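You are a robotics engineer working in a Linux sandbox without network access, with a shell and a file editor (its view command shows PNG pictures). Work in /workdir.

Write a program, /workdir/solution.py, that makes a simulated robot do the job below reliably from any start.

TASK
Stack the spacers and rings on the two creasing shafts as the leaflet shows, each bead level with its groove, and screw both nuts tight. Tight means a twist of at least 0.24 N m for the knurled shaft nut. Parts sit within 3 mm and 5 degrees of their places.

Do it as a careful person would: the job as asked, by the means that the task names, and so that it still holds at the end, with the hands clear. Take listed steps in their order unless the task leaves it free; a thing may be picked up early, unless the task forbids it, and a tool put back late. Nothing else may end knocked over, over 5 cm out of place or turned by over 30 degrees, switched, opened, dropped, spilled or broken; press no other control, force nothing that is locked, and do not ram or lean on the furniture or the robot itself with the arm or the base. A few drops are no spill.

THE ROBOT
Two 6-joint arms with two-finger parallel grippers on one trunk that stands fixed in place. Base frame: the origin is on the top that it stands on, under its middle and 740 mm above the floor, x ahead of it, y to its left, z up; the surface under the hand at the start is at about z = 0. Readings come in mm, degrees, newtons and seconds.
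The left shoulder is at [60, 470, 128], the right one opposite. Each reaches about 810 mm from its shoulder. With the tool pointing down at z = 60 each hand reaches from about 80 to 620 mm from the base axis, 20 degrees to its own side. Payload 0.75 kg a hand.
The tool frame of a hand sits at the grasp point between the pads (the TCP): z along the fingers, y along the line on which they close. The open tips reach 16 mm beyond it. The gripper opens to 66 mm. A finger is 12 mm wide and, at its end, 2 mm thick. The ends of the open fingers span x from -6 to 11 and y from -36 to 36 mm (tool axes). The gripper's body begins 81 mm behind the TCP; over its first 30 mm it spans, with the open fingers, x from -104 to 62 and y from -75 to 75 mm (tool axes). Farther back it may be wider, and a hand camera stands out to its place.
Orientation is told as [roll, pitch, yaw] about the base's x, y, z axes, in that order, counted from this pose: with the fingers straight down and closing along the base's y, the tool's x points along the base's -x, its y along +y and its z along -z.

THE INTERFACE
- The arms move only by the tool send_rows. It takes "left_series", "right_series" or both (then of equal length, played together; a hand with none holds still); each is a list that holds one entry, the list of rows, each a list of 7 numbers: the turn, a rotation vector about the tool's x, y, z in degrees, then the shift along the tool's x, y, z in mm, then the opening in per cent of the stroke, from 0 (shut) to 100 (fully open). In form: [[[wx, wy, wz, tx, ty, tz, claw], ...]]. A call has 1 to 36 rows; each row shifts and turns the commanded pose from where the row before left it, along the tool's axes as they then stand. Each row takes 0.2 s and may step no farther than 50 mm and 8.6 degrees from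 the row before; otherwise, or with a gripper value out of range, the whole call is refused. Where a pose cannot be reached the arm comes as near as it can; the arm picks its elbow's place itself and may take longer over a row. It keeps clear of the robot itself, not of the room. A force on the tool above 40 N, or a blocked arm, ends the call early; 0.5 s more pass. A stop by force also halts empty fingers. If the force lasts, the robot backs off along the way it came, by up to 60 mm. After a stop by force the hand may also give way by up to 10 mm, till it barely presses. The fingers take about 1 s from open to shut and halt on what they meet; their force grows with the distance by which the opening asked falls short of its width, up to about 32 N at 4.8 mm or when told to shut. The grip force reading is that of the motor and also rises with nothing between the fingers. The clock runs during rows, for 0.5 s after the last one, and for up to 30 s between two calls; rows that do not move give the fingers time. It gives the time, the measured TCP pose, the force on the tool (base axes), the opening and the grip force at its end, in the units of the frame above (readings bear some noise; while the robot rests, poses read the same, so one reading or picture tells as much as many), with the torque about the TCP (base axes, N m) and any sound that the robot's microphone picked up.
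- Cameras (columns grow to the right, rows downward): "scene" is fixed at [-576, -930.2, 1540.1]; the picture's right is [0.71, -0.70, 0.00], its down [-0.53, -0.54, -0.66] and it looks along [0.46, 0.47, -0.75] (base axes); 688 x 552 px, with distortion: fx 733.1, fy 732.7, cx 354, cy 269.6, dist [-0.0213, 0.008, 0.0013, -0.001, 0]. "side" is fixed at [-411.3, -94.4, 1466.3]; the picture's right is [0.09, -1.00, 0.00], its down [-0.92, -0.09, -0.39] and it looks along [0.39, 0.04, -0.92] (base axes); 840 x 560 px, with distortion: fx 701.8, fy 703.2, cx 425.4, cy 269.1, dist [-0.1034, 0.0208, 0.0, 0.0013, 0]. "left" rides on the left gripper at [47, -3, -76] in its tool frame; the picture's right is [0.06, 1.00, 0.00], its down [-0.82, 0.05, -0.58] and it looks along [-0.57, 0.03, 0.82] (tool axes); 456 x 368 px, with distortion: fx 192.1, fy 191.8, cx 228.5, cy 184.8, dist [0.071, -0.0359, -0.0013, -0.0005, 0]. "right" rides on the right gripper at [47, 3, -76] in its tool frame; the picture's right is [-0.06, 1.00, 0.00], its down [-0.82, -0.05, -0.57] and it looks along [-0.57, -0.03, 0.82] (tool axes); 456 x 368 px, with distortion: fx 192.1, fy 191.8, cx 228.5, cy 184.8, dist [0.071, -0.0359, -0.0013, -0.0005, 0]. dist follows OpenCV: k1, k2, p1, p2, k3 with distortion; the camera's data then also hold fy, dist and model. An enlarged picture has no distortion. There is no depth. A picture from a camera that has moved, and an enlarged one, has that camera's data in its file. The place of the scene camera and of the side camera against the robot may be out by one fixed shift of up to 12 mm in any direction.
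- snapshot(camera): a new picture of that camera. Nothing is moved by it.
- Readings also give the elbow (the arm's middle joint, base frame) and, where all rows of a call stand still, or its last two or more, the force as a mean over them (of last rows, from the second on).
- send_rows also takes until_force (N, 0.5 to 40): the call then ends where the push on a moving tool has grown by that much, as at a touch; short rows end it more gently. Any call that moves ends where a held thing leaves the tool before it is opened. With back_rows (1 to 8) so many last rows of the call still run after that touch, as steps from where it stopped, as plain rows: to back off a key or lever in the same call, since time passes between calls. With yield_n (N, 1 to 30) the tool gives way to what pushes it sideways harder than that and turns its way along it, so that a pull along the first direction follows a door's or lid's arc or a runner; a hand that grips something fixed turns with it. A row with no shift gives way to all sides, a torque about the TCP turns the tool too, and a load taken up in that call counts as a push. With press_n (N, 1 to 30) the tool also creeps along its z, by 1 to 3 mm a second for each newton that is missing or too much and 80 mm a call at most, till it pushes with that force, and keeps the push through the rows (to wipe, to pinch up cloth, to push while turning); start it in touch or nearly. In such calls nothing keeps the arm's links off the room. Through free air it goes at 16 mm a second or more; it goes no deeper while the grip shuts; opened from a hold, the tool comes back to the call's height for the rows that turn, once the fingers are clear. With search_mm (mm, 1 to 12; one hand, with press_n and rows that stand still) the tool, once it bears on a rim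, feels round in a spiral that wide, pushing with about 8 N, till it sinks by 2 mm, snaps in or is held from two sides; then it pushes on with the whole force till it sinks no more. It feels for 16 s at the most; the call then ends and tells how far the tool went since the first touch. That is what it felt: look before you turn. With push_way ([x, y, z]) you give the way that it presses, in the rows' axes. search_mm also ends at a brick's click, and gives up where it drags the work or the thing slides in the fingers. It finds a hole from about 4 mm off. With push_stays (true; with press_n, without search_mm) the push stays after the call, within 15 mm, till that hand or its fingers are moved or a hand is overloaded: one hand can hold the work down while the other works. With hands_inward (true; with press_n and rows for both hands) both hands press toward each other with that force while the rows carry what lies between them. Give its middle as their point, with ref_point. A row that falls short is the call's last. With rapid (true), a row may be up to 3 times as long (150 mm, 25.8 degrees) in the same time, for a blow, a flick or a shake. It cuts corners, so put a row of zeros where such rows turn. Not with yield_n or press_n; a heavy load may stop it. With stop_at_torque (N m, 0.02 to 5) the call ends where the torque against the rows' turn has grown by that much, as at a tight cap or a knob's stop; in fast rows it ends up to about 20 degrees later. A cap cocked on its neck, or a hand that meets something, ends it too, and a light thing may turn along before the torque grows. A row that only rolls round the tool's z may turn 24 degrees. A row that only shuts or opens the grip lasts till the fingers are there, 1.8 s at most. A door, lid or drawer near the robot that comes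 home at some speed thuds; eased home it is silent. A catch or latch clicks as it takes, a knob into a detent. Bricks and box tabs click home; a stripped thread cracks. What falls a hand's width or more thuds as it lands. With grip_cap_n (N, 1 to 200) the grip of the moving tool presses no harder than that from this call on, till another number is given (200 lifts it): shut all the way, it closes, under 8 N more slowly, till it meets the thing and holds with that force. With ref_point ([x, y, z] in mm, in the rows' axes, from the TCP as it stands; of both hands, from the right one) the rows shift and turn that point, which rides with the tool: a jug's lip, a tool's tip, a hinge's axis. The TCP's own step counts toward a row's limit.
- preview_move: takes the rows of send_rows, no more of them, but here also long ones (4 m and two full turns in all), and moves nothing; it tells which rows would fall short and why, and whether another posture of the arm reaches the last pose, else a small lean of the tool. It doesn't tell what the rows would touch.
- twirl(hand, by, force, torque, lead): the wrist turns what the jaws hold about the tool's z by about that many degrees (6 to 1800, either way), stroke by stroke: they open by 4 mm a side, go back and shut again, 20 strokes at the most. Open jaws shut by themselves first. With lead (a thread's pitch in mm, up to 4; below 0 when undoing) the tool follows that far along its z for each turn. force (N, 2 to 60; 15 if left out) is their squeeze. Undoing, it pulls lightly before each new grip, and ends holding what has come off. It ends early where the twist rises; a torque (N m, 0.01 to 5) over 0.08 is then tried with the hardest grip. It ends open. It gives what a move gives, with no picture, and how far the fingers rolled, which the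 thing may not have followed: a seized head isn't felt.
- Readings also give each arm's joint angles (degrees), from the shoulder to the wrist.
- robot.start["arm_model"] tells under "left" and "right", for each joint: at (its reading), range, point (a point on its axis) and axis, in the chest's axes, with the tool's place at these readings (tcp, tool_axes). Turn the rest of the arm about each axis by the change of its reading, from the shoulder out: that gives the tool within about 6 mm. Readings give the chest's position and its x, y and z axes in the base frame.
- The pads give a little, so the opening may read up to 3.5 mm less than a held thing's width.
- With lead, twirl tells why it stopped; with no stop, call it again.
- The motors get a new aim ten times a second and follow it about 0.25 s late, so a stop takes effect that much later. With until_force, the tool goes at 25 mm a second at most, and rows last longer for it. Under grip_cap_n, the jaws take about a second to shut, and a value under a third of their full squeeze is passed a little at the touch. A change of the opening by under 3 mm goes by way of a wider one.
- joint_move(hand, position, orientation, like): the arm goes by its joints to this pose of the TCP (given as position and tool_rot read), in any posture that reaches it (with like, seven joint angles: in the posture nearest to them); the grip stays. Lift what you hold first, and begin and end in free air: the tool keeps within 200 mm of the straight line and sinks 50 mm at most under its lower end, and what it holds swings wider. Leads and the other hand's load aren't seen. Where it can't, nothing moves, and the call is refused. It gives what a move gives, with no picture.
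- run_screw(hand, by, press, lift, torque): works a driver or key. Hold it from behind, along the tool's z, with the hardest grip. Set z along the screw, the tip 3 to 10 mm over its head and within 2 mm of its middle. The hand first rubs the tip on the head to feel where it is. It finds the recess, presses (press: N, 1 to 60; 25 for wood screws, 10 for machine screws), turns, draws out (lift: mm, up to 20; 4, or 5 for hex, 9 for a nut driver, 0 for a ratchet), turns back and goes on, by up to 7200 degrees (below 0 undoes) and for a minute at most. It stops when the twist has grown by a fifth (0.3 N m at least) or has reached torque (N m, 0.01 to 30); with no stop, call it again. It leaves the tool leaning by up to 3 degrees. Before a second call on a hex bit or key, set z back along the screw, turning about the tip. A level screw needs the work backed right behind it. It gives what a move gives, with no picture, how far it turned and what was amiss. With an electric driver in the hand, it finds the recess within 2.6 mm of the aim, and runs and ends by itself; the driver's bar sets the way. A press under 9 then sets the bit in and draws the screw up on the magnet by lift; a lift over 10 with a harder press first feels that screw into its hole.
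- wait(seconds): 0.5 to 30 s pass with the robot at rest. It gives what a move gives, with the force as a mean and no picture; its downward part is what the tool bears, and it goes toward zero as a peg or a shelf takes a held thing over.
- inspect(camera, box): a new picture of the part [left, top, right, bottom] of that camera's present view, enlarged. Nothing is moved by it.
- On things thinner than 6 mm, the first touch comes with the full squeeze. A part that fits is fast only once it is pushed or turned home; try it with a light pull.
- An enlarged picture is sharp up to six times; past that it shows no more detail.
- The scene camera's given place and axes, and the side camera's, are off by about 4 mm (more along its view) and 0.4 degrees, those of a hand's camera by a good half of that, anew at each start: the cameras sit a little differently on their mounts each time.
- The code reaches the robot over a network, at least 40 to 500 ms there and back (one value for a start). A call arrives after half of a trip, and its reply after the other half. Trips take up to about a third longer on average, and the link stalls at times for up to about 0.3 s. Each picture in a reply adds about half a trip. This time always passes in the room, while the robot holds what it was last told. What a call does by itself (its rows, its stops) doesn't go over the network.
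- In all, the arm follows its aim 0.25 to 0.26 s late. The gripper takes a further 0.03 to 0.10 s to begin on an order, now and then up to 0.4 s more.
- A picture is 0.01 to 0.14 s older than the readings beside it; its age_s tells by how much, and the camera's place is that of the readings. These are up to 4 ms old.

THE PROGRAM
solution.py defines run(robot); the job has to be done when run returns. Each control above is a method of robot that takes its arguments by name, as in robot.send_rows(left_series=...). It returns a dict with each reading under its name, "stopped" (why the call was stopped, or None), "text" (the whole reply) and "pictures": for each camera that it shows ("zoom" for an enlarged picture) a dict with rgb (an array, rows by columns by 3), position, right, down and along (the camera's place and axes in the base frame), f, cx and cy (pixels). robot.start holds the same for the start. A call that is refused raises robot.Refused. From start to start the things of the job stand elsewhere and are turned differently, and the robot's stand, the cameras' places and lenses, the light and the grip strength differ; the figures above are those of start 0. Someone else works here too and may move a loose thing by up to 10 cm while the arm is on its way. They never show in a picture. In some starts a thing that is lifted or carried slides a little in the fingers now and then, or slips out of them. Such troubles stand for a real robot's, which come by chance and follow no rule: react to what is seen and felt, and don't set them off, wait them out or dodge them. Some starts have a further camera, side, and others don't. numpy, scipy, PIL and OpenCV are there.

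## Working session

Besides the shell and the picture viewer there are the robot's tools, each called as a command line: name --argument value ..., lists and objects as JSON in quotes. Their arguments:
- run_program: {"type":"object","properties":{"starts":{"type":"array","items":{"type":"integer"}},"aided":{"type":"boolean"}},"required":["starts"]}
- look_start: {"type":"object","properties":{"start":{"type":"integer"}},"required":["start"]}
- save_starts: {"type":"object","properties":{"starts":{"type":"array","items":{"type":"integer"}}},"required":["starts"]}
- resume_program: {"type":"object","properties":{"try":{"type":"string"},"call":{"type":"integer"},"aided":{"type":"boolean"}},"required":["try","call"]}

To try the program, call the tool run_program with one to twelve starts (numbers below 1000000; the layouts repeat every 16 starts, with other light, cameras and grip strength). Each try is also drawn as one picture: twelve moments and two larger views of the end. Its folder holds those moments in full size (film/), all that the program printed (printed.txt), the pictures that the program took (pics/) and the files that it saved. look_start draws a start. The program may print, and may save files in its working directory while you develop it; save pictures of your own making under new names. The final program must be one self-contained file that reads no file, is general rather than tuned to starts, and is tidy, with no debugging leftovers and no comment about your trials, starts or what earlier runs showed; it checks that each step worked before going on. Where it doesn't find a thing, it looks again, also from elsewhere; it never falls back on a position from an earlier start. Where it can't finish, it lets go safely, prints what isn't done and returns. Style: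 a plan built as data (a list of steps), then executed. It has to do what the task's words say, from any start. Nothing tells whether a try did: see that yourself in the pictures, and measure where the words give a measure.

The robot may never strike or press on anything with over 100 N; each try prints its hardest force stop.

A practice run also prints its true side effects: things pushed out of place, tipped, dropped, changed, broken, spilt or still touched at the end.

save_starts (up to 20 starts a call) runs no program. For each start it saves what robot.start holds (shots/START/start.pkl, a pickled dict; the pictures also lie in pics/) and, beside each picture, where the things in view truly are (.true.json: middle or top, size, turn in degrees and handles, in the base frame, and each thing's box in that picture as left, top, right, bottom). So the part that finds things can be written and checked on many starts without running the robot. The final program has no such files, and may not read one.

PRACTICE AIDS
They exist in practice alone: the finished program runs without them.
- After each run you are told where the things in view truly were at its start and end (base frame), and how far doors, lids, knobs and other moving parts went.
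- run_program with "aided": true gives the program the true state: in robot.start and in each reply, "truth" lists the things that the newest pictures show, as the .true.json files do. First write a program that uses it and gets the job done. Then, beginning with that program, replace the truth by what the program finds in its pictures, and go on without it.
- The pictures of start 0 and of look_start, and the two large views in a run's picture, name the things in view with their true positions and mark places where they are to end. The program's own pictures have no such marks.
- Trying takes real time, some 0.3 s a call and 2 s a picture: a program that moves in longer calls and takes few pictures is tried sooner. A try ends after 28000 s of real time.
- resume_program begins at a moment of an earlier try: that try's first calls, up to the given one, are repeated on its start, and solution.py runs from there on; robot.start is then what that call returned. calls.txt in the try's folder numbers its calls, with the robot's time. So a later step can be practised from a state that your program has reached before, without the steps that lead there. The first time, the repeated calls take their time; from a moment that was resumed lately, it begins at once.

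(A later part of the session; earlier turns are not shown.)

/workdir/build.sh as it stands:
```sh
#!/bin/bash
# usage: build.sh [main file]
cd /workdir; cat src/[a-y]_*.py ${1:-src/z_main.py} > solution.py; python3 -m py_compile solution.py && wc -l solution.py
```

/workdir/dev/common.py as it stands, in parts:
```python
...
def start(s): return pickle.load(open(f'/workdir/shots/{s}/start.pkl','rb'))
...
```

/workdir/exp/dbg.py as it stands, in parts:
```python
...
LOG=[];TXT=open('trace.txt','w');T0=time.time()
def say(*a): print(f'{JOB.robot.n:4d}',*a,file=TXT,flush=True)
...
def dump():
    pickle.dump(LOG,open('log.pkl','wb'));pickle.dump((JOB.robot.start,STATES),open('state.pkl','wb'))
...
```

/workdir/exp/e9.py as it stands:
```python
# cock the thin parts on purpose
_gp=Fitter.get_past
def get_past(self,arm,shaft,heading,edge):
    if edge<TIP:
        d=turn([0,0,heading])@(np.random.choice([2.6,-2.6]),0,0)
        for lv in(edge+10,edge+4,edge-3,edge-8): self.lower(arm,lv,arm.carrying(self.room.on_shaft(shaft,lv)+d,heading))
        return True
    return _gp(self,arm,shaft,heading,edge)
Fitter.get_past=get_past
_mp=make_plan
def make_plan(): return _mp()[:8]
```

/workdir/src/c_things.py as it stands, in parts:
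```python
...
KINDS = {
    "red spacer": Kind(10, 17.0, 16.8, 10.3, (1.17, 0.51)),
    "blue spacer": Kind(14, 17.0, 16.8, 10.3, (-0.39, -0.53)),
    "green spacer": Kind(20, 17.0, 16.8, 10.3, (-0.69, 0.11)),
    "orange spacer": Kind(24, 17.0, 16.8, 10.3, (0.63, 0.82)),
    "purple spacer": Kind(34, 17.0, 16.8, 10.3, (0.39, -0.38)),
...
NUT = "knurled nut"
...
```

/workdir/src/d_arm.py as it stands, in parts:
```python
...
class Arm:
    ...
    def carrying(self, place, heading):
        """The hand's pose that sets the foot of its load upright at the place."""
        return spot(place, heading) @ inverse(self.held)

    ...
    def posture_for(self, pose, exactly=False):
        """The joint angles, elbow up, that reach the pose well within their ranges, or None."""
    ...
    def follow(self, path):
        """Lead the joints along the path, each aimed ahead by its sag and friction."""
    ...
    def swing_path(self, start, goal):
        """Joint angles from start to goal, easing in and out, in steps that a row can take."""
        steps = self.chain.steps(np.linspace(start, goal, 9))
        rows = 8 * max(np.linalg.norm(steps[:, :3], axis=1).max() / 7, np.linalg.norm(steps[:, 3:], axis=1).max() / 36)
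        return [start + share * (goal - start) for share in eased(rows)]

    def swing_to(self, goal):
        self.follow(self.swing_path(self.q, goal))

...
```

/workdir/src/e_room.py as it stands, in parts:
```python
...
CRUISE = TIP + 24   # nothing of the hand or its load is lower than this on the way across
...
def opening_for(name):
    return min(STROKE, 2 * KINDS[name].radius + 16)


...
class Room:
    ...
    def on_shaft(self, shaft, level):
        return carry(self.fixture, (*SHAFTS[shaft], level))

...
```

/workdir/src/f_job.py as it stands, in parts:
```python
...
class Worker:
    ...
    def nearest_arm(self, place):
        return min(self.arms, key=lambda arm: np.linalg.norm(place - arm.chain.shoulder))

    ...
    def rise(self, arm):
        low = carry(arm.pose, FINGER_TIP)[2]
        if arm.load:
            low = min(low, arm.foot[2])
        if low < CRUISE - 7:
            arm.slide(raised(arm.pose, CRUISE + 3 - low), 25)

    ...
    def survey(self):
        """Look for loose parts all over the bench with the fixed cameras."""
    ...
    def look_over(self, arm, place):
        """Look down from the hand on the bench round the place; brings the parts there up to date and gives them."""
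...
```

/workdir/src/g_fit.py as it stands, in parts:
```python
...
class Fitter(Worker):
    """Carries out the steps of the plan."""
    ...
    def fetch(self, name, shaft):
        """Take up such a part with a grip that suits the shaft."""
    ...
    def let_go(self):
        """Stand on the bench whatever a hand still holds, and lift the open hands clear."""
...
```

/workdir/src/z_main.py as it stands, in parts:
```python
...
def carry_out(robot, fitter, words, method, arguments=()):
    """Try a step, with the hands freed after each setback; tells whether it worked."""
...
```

```bash
cd /workdir; python3 dev/stat.py 22 | cut -c1-200; for s in 4 14 2 13; do echo == $s; grep -B4 " release\| press_level" runs/022_start$s/trace.txt | grep "check_load\|press_level left\|press_level right\|level_of" | cut -c1-100; done; grep -h "slide press_level\|thud" runs/022_*/trace.txt | cut -c1-130 | head -40;  awk '($1>=50 && $1<=62)' runs/022_start4/trace.txt | cut -c1-170
```

```text
022_start13 sight 0.65#62-,0.66/0.76 | exami 0.61#46bra,0.7/0.81 z-1..1 | check 0.56#47bra,0.61/0.77 | level 0.79#53bra,0.81/0.83 z0..1 | twist [] Fz 6.4 feel 0 relay 0
022_start14 sight 0.61#69-,0.66/0.75 | exami 0.68#46bra,0.72/0.8 z-1..2 | check 0.44#31blu,0.64/0.82 | level 0.27#58bra,0.3/0.81 z-7..1 | twist [] Fz 28.1 feel 0 relay 0
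022_start2 sight 0.46#2-,0.64/0.76 | exami 0.64#35red,0.77/0.82 z-2..0 | check 0.53#41red,0.7/0.75 | level 0.22#65bra,0.22/0.37 z-8..1 | twist [] Fz 18.5 feel 0 relay 0
022_start4 sight 0.51#10-,0.66/0.8 | exami 0.02#25blu,0.61/0.76 z-1..0 | check 0.65#33blu,0.66/0.75 | level 0.85#55bra,0.87/0.89 z-0..1 | twist [] Fz 13.4 feel 0 relay 0
       56 TROUBLE the blue spacer is not where it was
== 4
 180   #53 check_load bra 0.72 94 [ 0.2  7.3 -0.  -1.6 -0.2  0.8] z 136.9
 220   #63 check_load bla 0.73 87 [-0.5 11.3 -0.  -1.6  0.1  0.1] z 138.1
== 14
  87   #31 check_load blu 0.44 89 [-0.1 16.5  0.  -1.2 -0.4 -0.1] z 138.6
 173   #52 check_load bra 0.72 95 [-0.6 13.9 -0.  -2.2 -0.   1.2] z 138.8
 182   #56 level_of bra 0.3 89 [-0.   0.  -0.   0.2  0.6 -7.1] z 46.6
 185   #58 level_of bra 0.27 90 [-0.   0.   0.   0.2 -0.  -0.4] z 53.3
 185 press_level left brass bead ring bead -90.0
 231   #68 check_load bla 0.69 88 [ 0.   0.2 -0.  -0.  -0.  -0.3] z 136.4
== 2
 126   #41 check_load red 0.53 88 [ 1.1 21.6  0.  -3.6 -0.5  1.4] z 139.5
 136   #45 level_of red 0.38 85 [-0.  -0.  -0.  -0.1  0.5 -5.4] z 34.3
 139   #47 level_of red 0.36 86 [-0.   0.   0.   0.2  0.4 -5.7] z 34.0
 139 press_level right red spacer groove 90.0
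 159   #51 level_of red 0.34 84 [ 0.  -0.  -0.  -0.  -0.2 -3.3] z 36.4
 162   #53 level_of red 0.46 86 [ 0.1  0.   0.   1.2 -1.2 -7.9] z 31.8
 162 press_level right red spacer groove 0.0
 209   #63 check_load bra 0.72 81 [ -0.2 -11.5  -0.    1.6  -0.5   0.5] z 138.3
 218   #67 level_of bra 0.32 87 [-0.  -0.  -0.  -0.1  0.5 -6.9] z 46.8
 221   #69 level_of bra 0.22 90 [-0.   0.   0.   0.1  0.1 -0.9] z 52.8
 221 press_level left brass bead ring bead -90.0
 273   #79 check_load bla 0.74 74 [  0.  -11.9  -0.    1.8   0.1   0.7] z 137.8
== 13
 159   #51 check_load bra 0.67 92 [ 0.3  0.4 -0.  -0.1 -0.3 -0.9] z 135.5
 201   #61 check_load bla 0.77 89 [-0.1 -0.2  0.   0.2  0.4 -0.4] z 136.2
 187     slide press_level z 193.2 err [-0.2 -1.4 -0.2] [ 0.  -0.2  0.3] F [  2.1 -14.    4.5] w 24.1
 191     slide press_level z 181.2 err [ 1.  -0.9  2.9] [-0.4  0.4  0.2] F [ 1.5 -8.3  2. ] w 24.1
 192     slide press_level z 177.2 err [ 0.3  0.2 -1.3] [-0.2 -0.2 -0.1] F [  1.4 -11.4   4.3] w 24.1
 193     slide press_level z 173.2 err [ 0.7 -0.1  2. ] [-0.2  0.  -0.1] F [-0.8  7.3 -0.8] w 24.1
 194     slide press_level z 169.2 err [0.6 0.5 1.9] [-0.1  0.  -0.1] F [ 1.  -4.3  4.6] w 24.1
 195     slide press_level z 165.2 err [-0.3  0.2  0.8] [-0.2  0.  -0.1] F [-0.2 -2.3  5.1] w 24.1
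 196     slide press_level z 161.2 err [-0.4 -0.1  0.5] [-0.3  0.  -0. ] F [-0.5 -2.7  5. ] w 24.1
 197     slide press_level z 157.2 err [-0.   0.5 -0.2] [ 0.1 -0.2 -0. ] F [-0.2 -1.8  5.2] w 24.1
 198     slide press_level z 153.2 err [ 0.6 -0.1 -0.4] [ 0.2 -0.1 -0. ] F [ 0.6 -0.9  4.2] w 24.1
 142     slide press_level z 189.2 err [-0.4  0.8 -0.5] [-0.1  0.1 -0.1] F [2.3 3.7 4.4] w 24.2
 147     slide press_level z 177.2 err [-0.3  0.1  1.4] [ 0.2 -0.1  0. ] F [ 3.7 14.2  3.8] w 24.2
 148     slide press_level z 173.2 err [0.7 0.2 0.2] [ 0.4 -0.   0.2] F [2.8 8.  4.1] w 24.2
 149     slide press_level z 169.2 err [ 0.8 -0.3  3.2] [0.2 0.2 0.2] F [ 0.4 -0.4  3.6] w 24.2
 150     slide press_level z 165.2 err [-0.1  1.8 -0.5] [ 0.3 -0.1 -0.3] F [2.3 7.5 6.6] w 25.0
 151     slide press_level z 161.2 err [0.  1.8 1.3] [ 0.4 -0.1  0.1] F [ 4.5 15.2  8.6] w 25.3
 152     slide press_level z 157.2 err [-0.5  1.9  4.3] [ 0.6 -0.1  0. ] F [ 4.  15.9 13.1] w 25.9
 164     slide press_level z 189.2 err [-1.9  1.5 -1.4] [ 0.   0.  -0.3] F [ 3.  11.7  1.6] w 24.8
 169     slide press_level z 177.2 err [-0.1 -0.7  0.9] [0.  0.2 0.1] F [ 4.4 16.1  4.1] w 24.8
 170     slide press_level z 173.2 err [0.2 0.6 1.9] [ 0.  -0.3 -0. ] F [3.4 9.9 2.4] w 24.8
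 171     slide press_level z 169.2 err [-0.8  0.1  0. ] [-0.  -0.2 -0.2] F [3.2 8.6 4.7] w 24.8
 172     slide press_level z 165.2 err [-1.3 -0.4  1. ] [-0.1 -0.2  0. ] F [0.6 4.6 6.8] w 25.3
 173     slide press_level z 161.2 err [-0.8  0.8  3.8] [-0.1 -0.6 -0.3] F [-1.3  4.1  9.9] w 25.3
 174     slide press_level z 157.2 err [ 2.9 -1.4 -3.6] [0.2 0.5 0.1] F [-0.4 -0.9  2.3] w 24.9
 175     slide press_level z 153.2 err [-0.   0.1 -1.7] [0.1 0.2 0.3] F [ 4.  12.1  3.6] w 24.8
 223     slide press_level z 193.2 err [ 1.6 -2.  -1.1] [-0.3  0.   0.1] F [  3.1 -11.2   4.9] w 24.6
 228     slide press_level z 181.2 err [-0.5 -0.4  1.7] [-0.1  0.   0.1] F [-0.7  4.9  0.5] w 24.6
 229     slide press_level z 177.2 err [-0.3 -2.   1.5] [-0.4  0.  -0.1] F [ 0.8 -2.4  5.7] w 24.6
 230     slide press_level z 173.2 err [ 0.6  0.  -0.3] [ 0.  -0.3 -0.1] F [ 0.8 -3.6  4.7] w 24.6
 231     slide press_level z 169.2 err [-0.3  0.1  0.8] [-0.1  0.1  0.2] F [ 1.1 -3.3  6.2] w 24.8
 232     slide press_level z 165.2 err [-0.4  0.5 -1. ] [ 0.4 -0.2 -0.1] F [-1.1  1.5  2.6] w 24.5
 233     slide press_level z 161.2 err [ 1.1 -0.6 -1.4] [-0.2  0.2  0.1] F [ 0.6 -2.4  3.7] w 24.5
 234     slide press_level z 157.2 err [ 0.   0.8 -0.1] [-0.   0.   0.1] F [ 1.7 -4.9  3.9] w 24.5
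 235     slide press_level z 153.2 err [-1.6  0.1  1.6] [-0.1  0.   0.1] F [ 0.9 -2.5  4. ] w 24.5
  50   #23 parts [('knu', 0.96, 268, 406), ('bra', 0.92, 255, 143), ('bra', 0.87, 284, 299), ('red', 0.82, 166, 179)]
  50 stack blue spacer bead
  50 look_over right [ 173.  -195.1    0.1]
  52   #24 parts [('pur', 0.94, 257, -157), ('blu', 0.91, 172, -196), ('gre', 0.89, 156, -343), ('knu', 0.88, 86, -190), ('ora', 0.87, 255, -48)]
  52 pick blue spacer ('right', 24, 53, 78)
  55     slide pick z 79.8 err [ 0.2  0.8 -2.3] [0.3 0.3 0.2] F [ 0.8 -0.2  4.4] w 49.9
  56   #25 examine blu 0.02 107 [ 0.  -0.   0.   0.9 -8.9  0. ] z 0.4
  56 TROUBLE the blue spacer is not where it was
  56 let_go
  59     slide rise z 211.1 err [-1.1 -2.5 -2.7] [ 2.8 11.7 -1.9] F [-1.4 -1.2 -5.4] w 52.0
  59 stack blue spacer bead
  59 look_over right [ 171.8 -195.9    0.4]
  61   #26 parts [('blu', 0.88, 134, -270), ('knu', 0.87, 86, -189)]
  61 pick blue spacer ('right', 24, 100, 78)
```

```bash
cd /workdir
cat > exp/e10.py <<'EOF'
# let parts fall on the way, to see how they land
def run(robot):
    J=Fitter(robot);rng=np.random.default_rng(int(abs(robot.start['left_position'][0]*10+robot.start['right_position'][0])));OUT=[]
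    try:
        for st in make_plan()[:4]: carry_out(robot,J,*st)
        for name,shaft in [("silver spacer","bead"),("purple spacer","groove"),("orange spacer","bead"),("green spacer","groove"),("black groove ring","groove"),("blue spacer","bead"),(NUT,"groove"),("brass bead ring","bead"),("red spacer","groove"),(NUT,"bead")]:
            try:
                J.let_go();J.last_held=None
                t=J.fetch(name,shaft);arm=t.arm;J.rise(arm)
                goal=arm.posture_for(arm.carrying(J.room.on_shaft(shaft,CRUISE),t.put_heading))
                mid=arm.q+(goal-arm.q)*rng.uniform(.05,.8)
                path=arm.swing_path(arm.q,mid);arm.follow(path[:-4] or path[:1]);arm.opening=opening_for(name)
                try: arm.swing_to(mid)
                except Trouble: pass
                at=arm.foot;arm.load=None;robot.wait(seconds=4)
                J.survey()
                T=J.robot.truth;T=T if isinstance(T,list) else T['things']
                allT=[t for e in LOG[-6:] for t in (e['truth'] if isinstance(e['truth'],list) else e['truth']['things'])]
                here={(tuple(t['centre']),t['tilt']) for t in allT if t['name'].replace('shaft ','')==name}
                say('DROP',name,at.round(),here)
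                for c,tilt in here:
                    if tilt>10 or c[2]>KINDS[name].height/2+2:
                        p=np.array([c[0],c[1],0.]);J.look_over(J.nearest_arm(p),p)
            except Trouble as t: say('TROUBLE',t)
    except Exception: print(traceback.format_exc()[-500:])
    dump()
EOF
./build.sh "src/z_main.py exp/dbg.py exp/e10.py"
```

```text
1748 solution.py
```

run_program --starts '[7,8,9,10]' --aided true

```text
start 7: the program ran to its end; ended at 615 s after 342 calls; force stops 0; side effects: crease silver was dropped, not set down; crease nut was dropped, not set down; crease purple was dropped, not set down; crease groove was dropped, not set down; crease nut was dropped, not set down; crease bead was dropped, not set down; picture: runs/023_start7/film.png
truly, at the start (base frame, mm): blue spacer middle [259.0, -303.0, 7.0], turned 152.0 degrees; brass bead ring middle [80.0, 159.0, 7.0], turned 152.0 degrees; silver spacer middle [290.0, -21.0, 21.0], turned -121.0 degrees; brass bead ring middle [347.0, 332.0, 7.0], turned -112.0 degrees; orange spacer middle [293.0, 85.0, 12.0], turned 159.0 degrees; red spacer middle [282.0, 232.0, 5.0], turned -19.0 degrees; black groove ring middle [114.0, -153.0, 11.0], turned 89.0 degrees; purple spacer middle [190.0, -184.0, 17.0], turned -6.0 degrees; black groove ring middle [69.0, -226.0, 11.0], turned -17.0 degrees; green spacer middle [9.0, -156.0, 10.0], turned 28.0 degrees; knurled shaft nut middle [171.0, 335.0, 8.0], turned -156.0 degrees; knurled shaft nut middle [267.0, -218.0, 8.0], turned 31.0 degrees; leaflet middle [449.0, 47.0, 133.0], turned -86.0 degrees; rubber feed roller middle [252.0, -635.0, 24.0], turned 180.0 degrees; roller rest middle [215.0, -635.0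, 14.0], turned -90.0 degrees; brass glue roller middle [180.0, -641.0, 25.0], turned 180.0 degrees
truly, at the end (base frame, mm): blue spacer middle [170.0, -358.0, 7.0], turned 159.0 degrees; brass bead ring middle [79.0, 157.0, 7.0], turned 152.0 degrees; silver spacer middle [252.0, -72.0, 21.0], turned 61.0 degrees; brass bead ring middle [347.0, 332.0, 7.0], turned -112.0 degrees; orange spacer middle [233.0, 67.0, 16.0], turned 123.0 degrees; red spacer middle [280.0, 226.0, 5.0], turned -24.0 degrees; black groove ring middle [114.0, -153.0, 11.0], turned 89.0 degrees; purple spacer middle [184.0, -185.0, 17.0], turned -9.0 degrees; black groove ring middle [59.0, -253.0, 11.0], turned -14.0 degrees; green spacer middle [40.0, -184.0, 10.0], turned 10.0 degrees; knurled shaft nut middle [169.0, 336.0, 8.0], turned -154.0 degrees; knurled shaft nut middle [270.0, -207.0, 8.0], turned 38.0 degrees; rubber feed roller middle [252.0, -635.0, 24.0], turned 180.0 degrees; roller rest middle [215.0, -635.0, 14.0], turned -90.0 degrees; brass glue roller middle [180.0, -641.0, 25.0], turned 180.0 degrees; glue trough middle [70.0, -645.0, 14.0], turned -90.0 degrees

start 8: the program ran to its end; ended at 639 s after 361 calls; force stops 0; side effects: crease purple was dropped, not set down; crease bead was dropped, not set down; crease groove was dropped, not set down; crease nut was dropped, not set down; crease silver was dropped, not set down; crease nut was dropped, not set down; picture: runs/023_start8/film.png
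truly, at the start (base frame, mm): blue spacer middle [217.0, -168.0, 7.0], turned -41.0 degrees; brass bead ring middle [187.0, 207.0, 7.0], turned 38.0 degrees; silver spacer middle [417.0, 266.0, 21.0], turned -16.0 degrees; brass bead ring middle [36.0, 306.0, 7.0], turned 106.0 degrees; orange spacer middle [159.0, 295.0, 12.0], turned -42.0 degrees; red spacer middle [19.0, 110.0, 5.0], turned 152.0 degrees; black groove ring middle [275.0, -383.0, 11.0], turned -21.0 degrees; purple spacer middle [293.0, 13.0, 17.0], turned -26.0 degrees; black groove ring middle [-25.0, -123.0, 11.0], turned 101.0 degrees; green spacer middle [124.0, -162.0, 10.0], turned 177.0 degrees; knurled shaft nut middle [276.0, 119.0, 8.0], turned 82.0 degrees; knurled shaft nut middle [156.0, -281.0, 8.0], turned 10.0 degrees; rubber feed roller middle [252.0, -635.0, 24.0], turned 180.0 degrees; roller rest middle [215.0, -635.0, 14.0], turned -90.0 degrees; brass glue roller middle [180.0, -641.0, 25.0], turned 180.0 degrees; glue trough middle [70.0, -645.0, 14.0], turned -90.0 degrees
truly, at the end (base frame, mm): blue spacer middle [291.0, -122.0, 7.0], turned -13.0 degrees; brass bead ring middle [184.0, 195.0, 7.0], turned 41.0 degrees; silver spacer middle [400.0, 271.0, 21.0], turned -17.0 degrees; brass bead ring middle [36.0, 306.0, 7.0], turned 106.0 degrees; orange spacer middle [147.0, 308.0, 12.0], turned -52.0 degrees; red spacer middle [46.0, 53.0, 5.0], turned 133.0 degrees; black groove ring middle [258.0, -387.0, 11.0], turned -111.0 degrees; purple spacer middle [320.0, -3.0, 17.0], turned -71.0 degrees; black groove ring middle [-25.0, -123.0, 11.0], turned 101.0 degrees; green spacer middle [141.0, -158.0, 10.0], turned 170.0 degrees; knurled shaft nut middle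 [265.0, 116.0, 8.0], turned 74.0 degrees; knurled shaft nut middle [208.0, -162.0, 8.0], turned -133.0 degrees; leaflet middle [474.0, -20.0, 133.0], turned -85.0 degrees

start 9: the program ran to its end; ended at 639 s after 344 calls; force stops 0; side effects: crease green on the floor; crease nut was dropped, not set down; crease nut was dropped, not set down; crease purple was dropped, not set down; crease groove was dropped, not set down; crease silver was dropped, not set down; picture: runs/023_start9/film.png
truly, at the start (base frame, mm): blue spacer middle [115.0, -132.0, 7.0], turned 167.0 degrees; brass bead ring middle [249.0, -11.0, 7.0], turned 51.0 degrees; silver spacer middle [63.0, 287.0, 21.0], turned 74.0 degrees; brass bead ring middle [59.0, 152.0, 7.0], turned 70.0 degrees; orange spacer middle [271.0, 333.0, 12.0], turned -6.0 degrees; red spacer middle [-8.0, 296.0, 5.0], turned 36.0 degrees; black groove ring middle [371.0, -201.0, 11.0], turned -49.0 degrees; purple spacer middle [197.0, -143.0, 17.0], turned 170.0 degrees; black groove ring middle [232.0, -278.0, 11.0], turned 103.0 degrees; green spacer middle [90.0, 2.0, 10.0], turned -177.0 degrees; knurled shaft nut middle [155.0, 187.0, 8.0], turned -37.0 degrees; knurled shaft nut middle [126.0, -204.0, 8.0], turned 136.0 degrees; rubber feed roller middle [252.0, -635.0, 24.0], turned 180.0 degrees; roller rest middle [215.0, -635.0, 14.0], turned -90.0 degrees; brass glue roller middle [180.0, -641.0, 25.0], turned 180.0 degrees; glue trough middle [70.0, -645.0, 14.0], turned -90.0 degrees
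truly, at the end (base frame, mm): blue spacer middle [87.0, -123.0, 7.0], turned 162.0 degrees; brass bead ring middle [249.0, -11.0, 7.0], turned 51.0 degrees; silver spacer middle [37.0, 351.0, 17.0], turned 101.0 degrees; brass bead ring middle [58.0, 124.0, 26.0], turned 46.0 degrees; orange spacer middle [188.0, 325.0, 17.0], turned -89.0 degrees; red spacer middle [66.0, 74.0, 5.0], turned 115.0 degrees; black groove ring middle [371.0, -201.0, 11.0], turned -49.0 degrees; purple spacer middle [228.0, -144.0, 17.0], turned -150.0 degrees; black groove ring middle [224.0, -211.0, 11.0], turned 112.0 degrees; green spacer middle [-1911.0, -2869.0, -724.0], turned 37.0 degrees; knurled shaft nut middle [130.0, 209.0, 8.0], turned 126.0 degrees; knurled shaft nut middle [140.0, -165.0, 8.0], turned 134.0 degrees; rubber feed roller middle [252.0, -635.0, 24.0], turned 180.0 degrees; roller rest middle [215.0, -635.0, 14.0], turned -90.0 degrees; brass glue roller middle [180.0, -641.0, 25.0], turned 180.0 degrees; leaflet middle [459.0, 95.0, 133.0], turned -86.0 degrees

start 10: the program ran to its end; ended at 608 s after 347 calls; force stops 0; side effects: crease nut was dropped, not set down; crease bead was dropped, not set down; crease groove was dropped, not set down; crease silver was dropped, not set down; crease purple was dropped, not set down; picture: runs/023_start10/film.png
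truly, at the start (base frame, mm): blue spacer middle [202.0, -302.0, 7.0], turned -2.0 degrees; brass bead ring middle [257.0, 26.0, 7.0], turned 11.0 degrees; silver spacer middle [-9.0, 304.0, 21.0], turned 59.0 degrees; brass bead ring middle [316.0, 374.0, 7.0], turned -137.0 degrees; orange spacer middle [191.0, 228.0, 12.0], turned 75.0 degrees; red spacer middle [72.0, 69.0, 5.0], turned 40.0 degrees; black groove ring middle [268.0, -120.0, 11.0], turned 10.0 degrees; purple spacer middle [322.0, -315.0, 17.0], turned -59.0 degrees; black groove ring middle [30.0, -94.0, 11.0], turned 142.0 degrees; green spacer middle [115.0, -257.0, 10.0], turned 65.0 degrees; knurled shaft nut middle [60.0, 280.0, 8.0], turned 110.0 degrees; knurled shaft nut middle [93.0, -322.0, 8.0], turned -149.0 degrees; rubber feed roller middle [252.0, -635.0, 24.0], turned 180.0 degrees; roller rest middle [215.0, -635.0, 14.0], turned -90.0 degrees; brass glue roller middle [180.0, -641.0, 25.0], turned 180.0 degrees; glue trough middle [70.0, -645.0, 14.0], turned -90.0 degrees
truly, at the end (base frame, mm): blue spacer middle [60.0, -560.0, 17.0], turned -90.0 degrees; brass bead ring middle [257.0, 26.0, 7.0], turned 11.0 degrees; silver spacer middle [30.0, 347.0, 21.0], turned -85.0 degrees; brass bead ring middle [312.0, 289.0, 7.0], turned -132.0 degrees; orange spacer middle [218.0, 207.0, 12.0], turned 67.0 degrees; red spacer middle [79.0, 61.0, 5.0], turned 46.0 degrees; black groove ring middle [259.0, -118.0, 11.0], turned 11.0 degrees; purple spacer middle [227.0, -414.0, 17.0], turned 64.0 degrees; black groove ring middle [30.0, -94.0, 11.0], turned 142.0 degrees; green spacer middle [115.0, -213.0, 10.0], turned 70.0 degrees; knurled shaft nut middle [109.0,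 146.0, 8.0], turned 119.0 degrees; knurled shaft nut middle [93.0, -322.0, 8.0], turned -149.0 degrees; rubber feed roller middle [252.0, -635.0, 24.0], turned 180.0 degrees; roller rest middle [215.0, -635.0, 14.0], turned -90.0 degrees; brass glue roller middle [180.0, -641.0, 25.0], turned 180.0 degrees; leaflet middle [442.0, -16.0, 133.0], turned -84.0 degrees
```

```bash
cd /workdir; ls; wc -l src/*.py; cat build.sh
```

```text
__pycache__
build.sh
dev
exp
pics
runs
shots
solution.py
src
start0
   82 src/a_geom.py
  285 src/b_vision.py
  190 src/c_things.py
  282 src/d_arm.py
  215 src/e_room.py
  204 src/f_job.py
  334 src/g_fit.py
   50 src/z_main.py
 1642 total
#!/bin/bash
# usage: build.sh [main file]
cd /workdir; cat src/[a-y]_*.py ${1:-src/z_main.py} > solution.py; python3 -m py_compile solution.py && wc -l solution.py
```

```bash
cd /workdir; cat src/a_geom.py src/b_vision.py
```

```text
import time

import cv2
import numpy as np
from scipy import ndimage, optimize

# ---------------------------------------------------------------- rigid motions

UP = np.array([0.0, 0.0, 1.0])
DOWNWARD = np.diag([-1.0, 1.0, -1.0])


def unit(v):
    return v / np.linalg.norm(v, axis=-1, keepdims=True)


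def turn(vector):
    """Rotation matrix of a rotation vector in degrees."""
    return cv2.Rodrigues(np.radians(np.asarray(vector, float)))[0]


def turn_of(matrix):
    """Rotation vector, in degrees, of a rotation matrix."""
    return np.degrees(cv2.Rodrigues(np.ascontiguousarray(matrix))[0].ravel())


def squared_up(axes):
    u, _, vt = np.linalg.svd(axes)
    return u @ vt


def frame(place=(0, 0, 0), axes=None):
    pose = np.eye(4)
    pose[:3, 3] = place
    if axes is not None:
        pose[:3, :3] = axes
    return pose


def spot(place, heading=0.0):
    """An upright pose, turned to a heading in degrees."""
    return frame(place, turn([0, 0, heading]))


def raised(pose, by):
    return frame(by * UP) @ pose


def nudge(step):
    """Pose of a step given as three turns in degrees and three shifts."""
    return frame(step[3:], turn(step[:3]))


def step_of(pose):
    return np.r_[turn_of(pose[:3, :3]), pose[:3, 3]]


def inverse(pose):
    return frame(-pose[:3, :3].T @ pose[:3, 3], pose[:3, :3].T)


def carry(pose, points):
    return np.asarray(points, float) @ pose[:3, :3].T + pose[:3, 3]


def from_angles(roll, pitch, yaw):
    return turn([0, 0, yaw]) @ turn([0, pitch, 0]) @ turn([roll, 0, 0]) @ DOWNWARD


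def swing(a, b):
    """The shortest rotation that takes direction a to direction b."""
    axis = np.cross(a, b)
    size = np.linalg.norm(axis)
    if size < 1e-9:
        return np.eye(3)
    return turn(axis / size * np.degrees(np.arctan2(size, a @ b)))


def angle_between(a, b):
    return float(np.degrees(np.arccos(np.clip(unit(a) @ unit(b), -1, 1))))


# ---------------------------------------------------------------- pictures and shape fitting

class View:
    """An enlarged (distortion-free) picture, its camera pose and its edge strengths."""

    def __init__(self, picture, pose=None):
        self.rgb = np.asarray(picture["rgb"])
        self.f = float(picture["f"])
        self.centre = np.array([picture["cx"], picture["cy"]], float)
        self.size = np.array(self.rgb.shape[1::-1])
        self.pose = camera_pose(picture) if pose is None else pose
        self.hidden = np.zeros(self.rgb.shape[:2], np.uint8)
        self.slopes = {}

    @property
    def place(self):
        return self.pose[:3, 3]

    def project(self, points):
        local = carry(inverse(self.pose), points)
        return local[..., :2] / np.maximum(local[..., 2:], 1.0) * self.f + self.centre

    def rays(self, pixels):
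        flat = (np.asarray(pixels, float) - self.centre) / self.f
        return np.concatenate([flat, np.ones_like(flat[..., :1])], -1) @ self.pose[:3, :3].T

    def on_level(self, pixels, z):
        rays = self.rays(pixels)
        return self.place + rays * ((z - self.place[2]) / rays[..., 2:])

    def shows(self, pixels, margin=2):
        inside = np.all((pixels > margin) & (pixels < self.size - 1 - margin), -1)
        at = np.clip(np.round(pixels), 0, self.size - 1).astype(int)
        return inside & (self.hidden[at[..., 1], at[..., 0]] == 0)

    def hide(self, points, margin=2.0):
        """Leave out the part of the picture that the hull of these points covers."""
        hull = cv2.convexHull(np.clip(self.project(points), -5000, 5000).astype(np.int32))
        cv2.fillConvexPoly(self.hidden, hull, 1)
        cv2.polylines(self.hidden, [hull], True, 1, max(1, int(2 * margin * self.f / 180)))

    def slope(self, blur):
        """Colour structure tensor (xx, xy, yy) of the picture at a blur in pixels."""
        if blur not in self.slopes:
            colour = cv2.GaussianBlur(shades(self.rgb), (0, 0), blur)
            gx = cv2.Sobel(colour, cv2.CV_32F, 1, 0, scale=(blur + 0.5) / 4)
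            gy = cv2.Sobel(colour, cv2.CV_32F, 0, 1, scale=(blur + 0.5) / 4)
            self.slopes[blur] = np.dstack([(gx * gx).sum(2), (gx * gy).sum(2), (gy * gy).sum(2)])
        return self.slopes[blur]

    def edge_strength(self, pixels, normals, blur):
        """Contrast across the given normals, at pixels of shape (points, samples, 2)."""
        tensor = sample(self.slope(blur), pixels)
        nx, ny = normals[:, None, 0], normals[:, None, 1]
        across = tensor[..., 0] * nx * nx + 2 * tensor[..., 1] * nx * ny + tensor[..., 2] * ny * ny
        along = tensor[..., 0] + tensor[..., 2] - across
        return np.sqrt(np.maximum(across - 3 * along, 0))


def camera_pose(picture):
    axes = np.column_stack([picture["right"], picture["down"], picture["along"]])
    return frame(picture["position"], squared_up(axes))


class Lens:
    """Tells which box of a camera's plain picture shows given points."""

    def __init__(self, picture):
        self.size = np.array(picture["rgb"].shape[1::-1], float)
        self.f, self.centre = picture["f"], np.array([picture["cx"], picture["cy"]])
        self.bend = picture.get("dist", (0.0,))[0]

    def box(self, local=None):
        """A box of the picture's own proportions round points in the camera's frame, or all of it."""
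        middle, half = self.size / 2, self.size / 2
        if local is not None:
            flat = np.clip(local[:, :2] / np.maximum(local[:, 2:], 1.0), -1.3, 1.3)
            pixels = flat * (1 + self.bend * (flat * flat).sum(1, keepdims=True)) * self.f + self.centre
            half = half * np.clip((np.ptp(pixels, axis=0) / self.size).max(), 1 / 6, 1)
            middle = np.clip((pixels.min(0) + pixels.max(0)) / 2, half, self.size - half)
        return [int(round(value)) for value in (*(middle - half), *(middle + half))]


def shades(rgb):
    """Log brightness and two colour opponents, all little affected by shadow and exposure."""
    log = np.log(rgb.astype(np.float32) + 25)
    r, g, b = log[..., 0], log[..., 1], log[..., 2]
    return np.dstack([(r + g + b) / 3, 1.6 * (r - g), 0.6 * (r + g - 2 * b)])


def sample(image, pixels):
    pixels = np.asarray(pixels, np.float32)
    return cv2.remap(image, pixels[..., 0], pixels[..., 1], cv2.INTER_LINEAR)


class Shape:
    """Edges of a rigid thing made of upright tubes and boxes, in its own frame."""

    def __init__(self):
        self.points, self.tangents, self.weights = np.zeros((0, 3)), np.zeros((0, 3)), np.zeros(0)
        self.tubes, self.boxes, self.flanks = [], [], []

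    def edge(self, points, tangents, weight):
        self.points = np.vstack([self.points, points])
        self.tangents = np.vstack([self.tangents, tangents])
        self.weights = np.r_[self.weights, np.full(len(points), float(weight))]

    def circle(self, xy, z, radius, count, weight=1.0):
        a = (np.arange(count) + 0.5) * 2 * np.pi / count
        c, s = np.cos(a), np.sin(a)
        self.edge(np.c_[xy[0] + radius * c, xy[1] + radius * s, z + 0 * a], np.c_[-s, c, 0 * a], weight)

    def line(self, a, b, count, weight=1.0):
        a, b = np.array(a, float), np.array(b, float)
        share = (np.arange(count)[:, None] + 0.5) / count
        self.edge(a + share * (b - a), np.tile(unit(b - a), (count, 1)), weight)

    def rectangle(self, half, z, gap, weight=1.0):
        corners = [(half[0] * i, half[1] * j, z) for i, j in ((1, 1), (-1, 1), (-1, -1), (1, -1))]
        for a, b in zip(corners, corners[1:] + corners[:1]):
            self.line(a, b, int(np.linalg.norm(np.subtract(a, b)) / gap), weight)

    def tube(self, xy, z0, z1, radius, bore=0.0, flank=0):
        self.tubes.append((np.array(xy, float), z0, z1, radius, bore))
        if flank:
            self.flanks.append((np.array(xy, float), z0, z1, radius, flank))

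    def outline(self, eye):
        """All edge points for this eye point, and which of them the shape itself leaves in sight."""
        points, tangents, weights = [self.points], [self.tangents], [self.weights]
        for xy, z0, z1, radius, count in self.flanks:
            away = eye[:2] - xy
            spread = np.arccos(min(1.0, radius / np.linalg.norm(away)))
            z = z0 + (z1 - z0) * (np.arange(count) + 0.5) / count
            for a in np.arctan2(away[1], away[0]) + np.array([spread, -spread]):
                points.append(np.c_[np.tile(xy + radius * np.array([np.cos(a), np.sin(a)]), (count, 1)), z])
                tangents.append(np.tile(UP, (count, 1)))
                weights.append(np.ones(count))
        points = np.vstack(points)
        return points, np.vstack(tangents), np.concatenate(weights), ~self.blocks(points, eye)

    def blocks(self, points, eye, skin=0.35):
        """Whether the lines from the points to the eye pass through the shape."""
        way = eye - points
        way[np.abs(way) < 1e-9] = 1e-9
        blocked = np.zeros(len(points), bool)

        def slab(axis, low, high):
            a, b = (low + skin - points[:, axis]) / way[:, axis], (high - skin - points[:, axis]) / way[:, axis]
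            return np.minimum(a, b), np.maximum(a, b)

        def barrel(xy, radius):
            off, flat = points[:, :2] - xy, way[:, :2]
            a, b = (flat * flat).sum(1), (off * flat).sum(1)
            root = np.sqrt(np.maximum(b * b - a * ((off * off).sum(1) - radius ** 2), 0))
            return (-b - root) / a, (-b + root) / a

        for xy, z0, z1, radius, bore in self.tubes:
            (a, b), (c, d) = slab(2, z0, z1), barrel(xy, radius - skin)
            enter, leave = np.maximum(np.maximum(a, c), 0), np.minimum(np.minimum(b, d), 1)
            hit = enter < leave
            if bore:
                c, d = barrel(xy, bore + skin)
                hit &= (enter < c) | (leave > d)
            blocked |= hit
        for low, high in self.boxes:
            spans = np.array([slab(i, low[i], high[i]) for i in range(3)])
            blocked |= np.maximum(spans[:, 0].max(0), 0) < np.minimum(spans[:, 1].min(0), 1)
        return blocked


def edges_in(view, shape, pose):
    """The shape's edge points that the view shows: local points, pixels, normals, weights."""
    points, tangents, weights, free = shape.outline(carry(inverse(pose), view.place))
    pixels = view.project(carry(pose, points))
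    run = view.project(carry(pose, points + 0.1 * tangents)) - pixels + 1e-9
    keep = free & view.shows(pixels)
    return points[keep], pixels[keep], unit(run[keep] @ [[0, 1], [-1, 0]]), weights[keep]


CLEAR_EDGE = 0.06


def edge_offsets(view, pixels, normals, reach):
    """For each point, the way along its normal to the likeliest edge, and how clear that is."""
    steps = np.linspace(-reach, reach, int(4 * reach) + 1)
    strength = view.edge_strength(pixels[:, None] + steps[:, None] * normals[:, None], normals, 0.7)
    before, here, after = strength[:, :-2], strength[:, 1:-1], strength[:, 2:]
    clear = here ** 2 / (here ** 2 + CLEAR_EDGE ** 2) * ((here >= before) & (here > after))
    best = (clear * here ** 0.3 * np.exp(-2 * (steps[1:-1] / reach) ** 2)).argmax(1)
    at = np.arange(len(best)), best
    bend = np.minimum(before[at] - 2 * here[at] + after[at], -1e-9)
    between = np.clip(0.5 * (before[at] - after[at]) / bend, -0.5, 0.5)
    return steps[best + 1] + between * (steps[1] - steps[0]), clear[at]


class Fit:
    def __init__(self, pose, score, count, sureness):
        self.pose, self.score, self.count, self.sureness = pose, score, count, sureness


def fit_shape(views, shape, pose, doubt, expected=None, reaches=(6, 4, 3, 2, 2)):
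    """Draws the shape onto the edges in the views.

    doubt is the spread (six steps in the shape's frame) or the covariance of the expected pose.
    The fit's score is the share of the shape's visible edges that the pictures bear out.
    """
    expected = pose if expected is None else expected
    doubt = np.asarray(doubt, float)
    prior = np.diag(doubt ** -2.0) if doubt.ndim == 1 else np.linalg.inv(doubt)
    score, count, sureness = 0.0, 0, np.zeros((6, 6))
    for reach in reaches:
        found = []
        for view in views:
            points, pixels, normals, weights = edges_in(view, shape, pose)
            if len(points):
                offsets, clear = edge_offsets(view, pixels, normals, reach * max(1.0, view.f / 500))
                found.append((view, points, pixels + offsets[:, None] * normals, normals, weights, clear))
        if not found:
            return Fit(pose, 0.0, 0, sureness)
        for _ in range(3):
            sureness, pull, borne, total = np.zeros((6, 6)), np.zeros(6), 0.0, 0.0
            for view, points, targets, normals, weights, clear in found:
                relative = inverse(view.pose) @ pose
                local = carry(relative, points)
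                flat = local[:, :2] / local[:, 2:]
                grain = max(1.0, view.f / 500)
                miss = ((targets - flat * view.f - view.centre) * normals).sum(1) / grain
                push = np.c_[normals, -(normals * flat).sum(1)] * view.f / grain / local[:, 2:] @ relative[:3, :3]
                rows = np.c_[np.radians(np.cross(points, push)), push]
                trust = weights * clear / (1 + (miss / (0.25 * reach)) ** 2) ** 2
                sureness += rows.T @ (rows * trust[:, None])
                pull += rows.T @ (trust * miss)
                borne += (weights * clear * np.exp(-0.5 * (miss / 0.9) ** 2)).sum()
                total += weights.sum()
            off = step_of(inverse(expected) @ pose)
            pose = pose @ nudge(np.linalg.solve(sureness + prior, pull - prior @ off))
        score, count = borne / total, sum(len(entry[1]) for entry in found)
    return Fit(pose, score, count, sureness)


def likely_poses(view, shape, poses, reach, keep=3, blur=1.5):
    """Slides the shape, in each of the poses, over the picture; gives the best matches as poses."""
    side = np.arange(-reach, reach + 0.1, 1.3 * blur)
    shifts = np.stack(np.meshgrid(side, side), -1).reshape(-1, 2)
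    found = []
    for pose in poses:
        _, pixels, normals, weights = edges_in(view, shape, pose)
        if len(pixels) < 10:
            continue
        thin = slice(None, None, 1 + len(pixels) // 160)
        at = pixels[thin, None] + shifts
        strength = view.edge_strength(at, normals[thin], blur)
        clear = strength / (strength + 2 * CLEAR_EDGE) * view.shows(at)
        match = (weights[thin] @ clear / weights[thin].sum()).reshape(len(side), -1)
        peaks = np.flatnonzero(match == ndimage.maximum_filter(match, 5))
        middle = pixels.mean(0)
        for peak in peaks[np.argsort(-match.flat[peaks])[:keep]]:
            found.append((match.flat[peak], pose, middle, shifts[peak]))
    best = []
    for _, pose, middle, shift in sorted(found, key=lambda entry: -entry[0])[:keep]:
        axes = swing(unit(view.rays(middle)), unit(view.rays(middle + shift)))
        best.append(frame(view.place - axes @ view.place, axes) @ pose)
    return best


def best_fit(view, shape, expected, doubt, slack, variants=()):
    """The best fit of a shape that may be slack mm, or one of the variants, off its expected pose."""
    middle = carry(expected, shape.points.mean(0))
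    per_mm = view.f / np.linalg.norm(middle - view.place)
    reach = slack * per_mm
    guesses = likely_poses(view, shape, [expected, *variants], reach, 3 + len(variants) // 3, max(1.5, reach / 24))
    first = float(np.clip(2 * per_mm, 4, 9))
    fits = [fit_shape([view], shape, guess, doubt, expected, (first, 0.7 * first, 3, 2, 2))
            for guess in [expected] + guesses]
    return max(fits, key=lambda fit: fit.score)


def spread_about(pivot, degrees, mm):
    """Covariance of a pose that may be turned about the pivot (given in its own frame) and shifted."""
    lever = np.eye(6)
    lever[3:, :3] = np.radians(np.cross(pivot, np.eye(3))).T
    return lever @ np.diag([degrees ** 2] * 3 + [mm ** 2] * 3) @ lever.T
```

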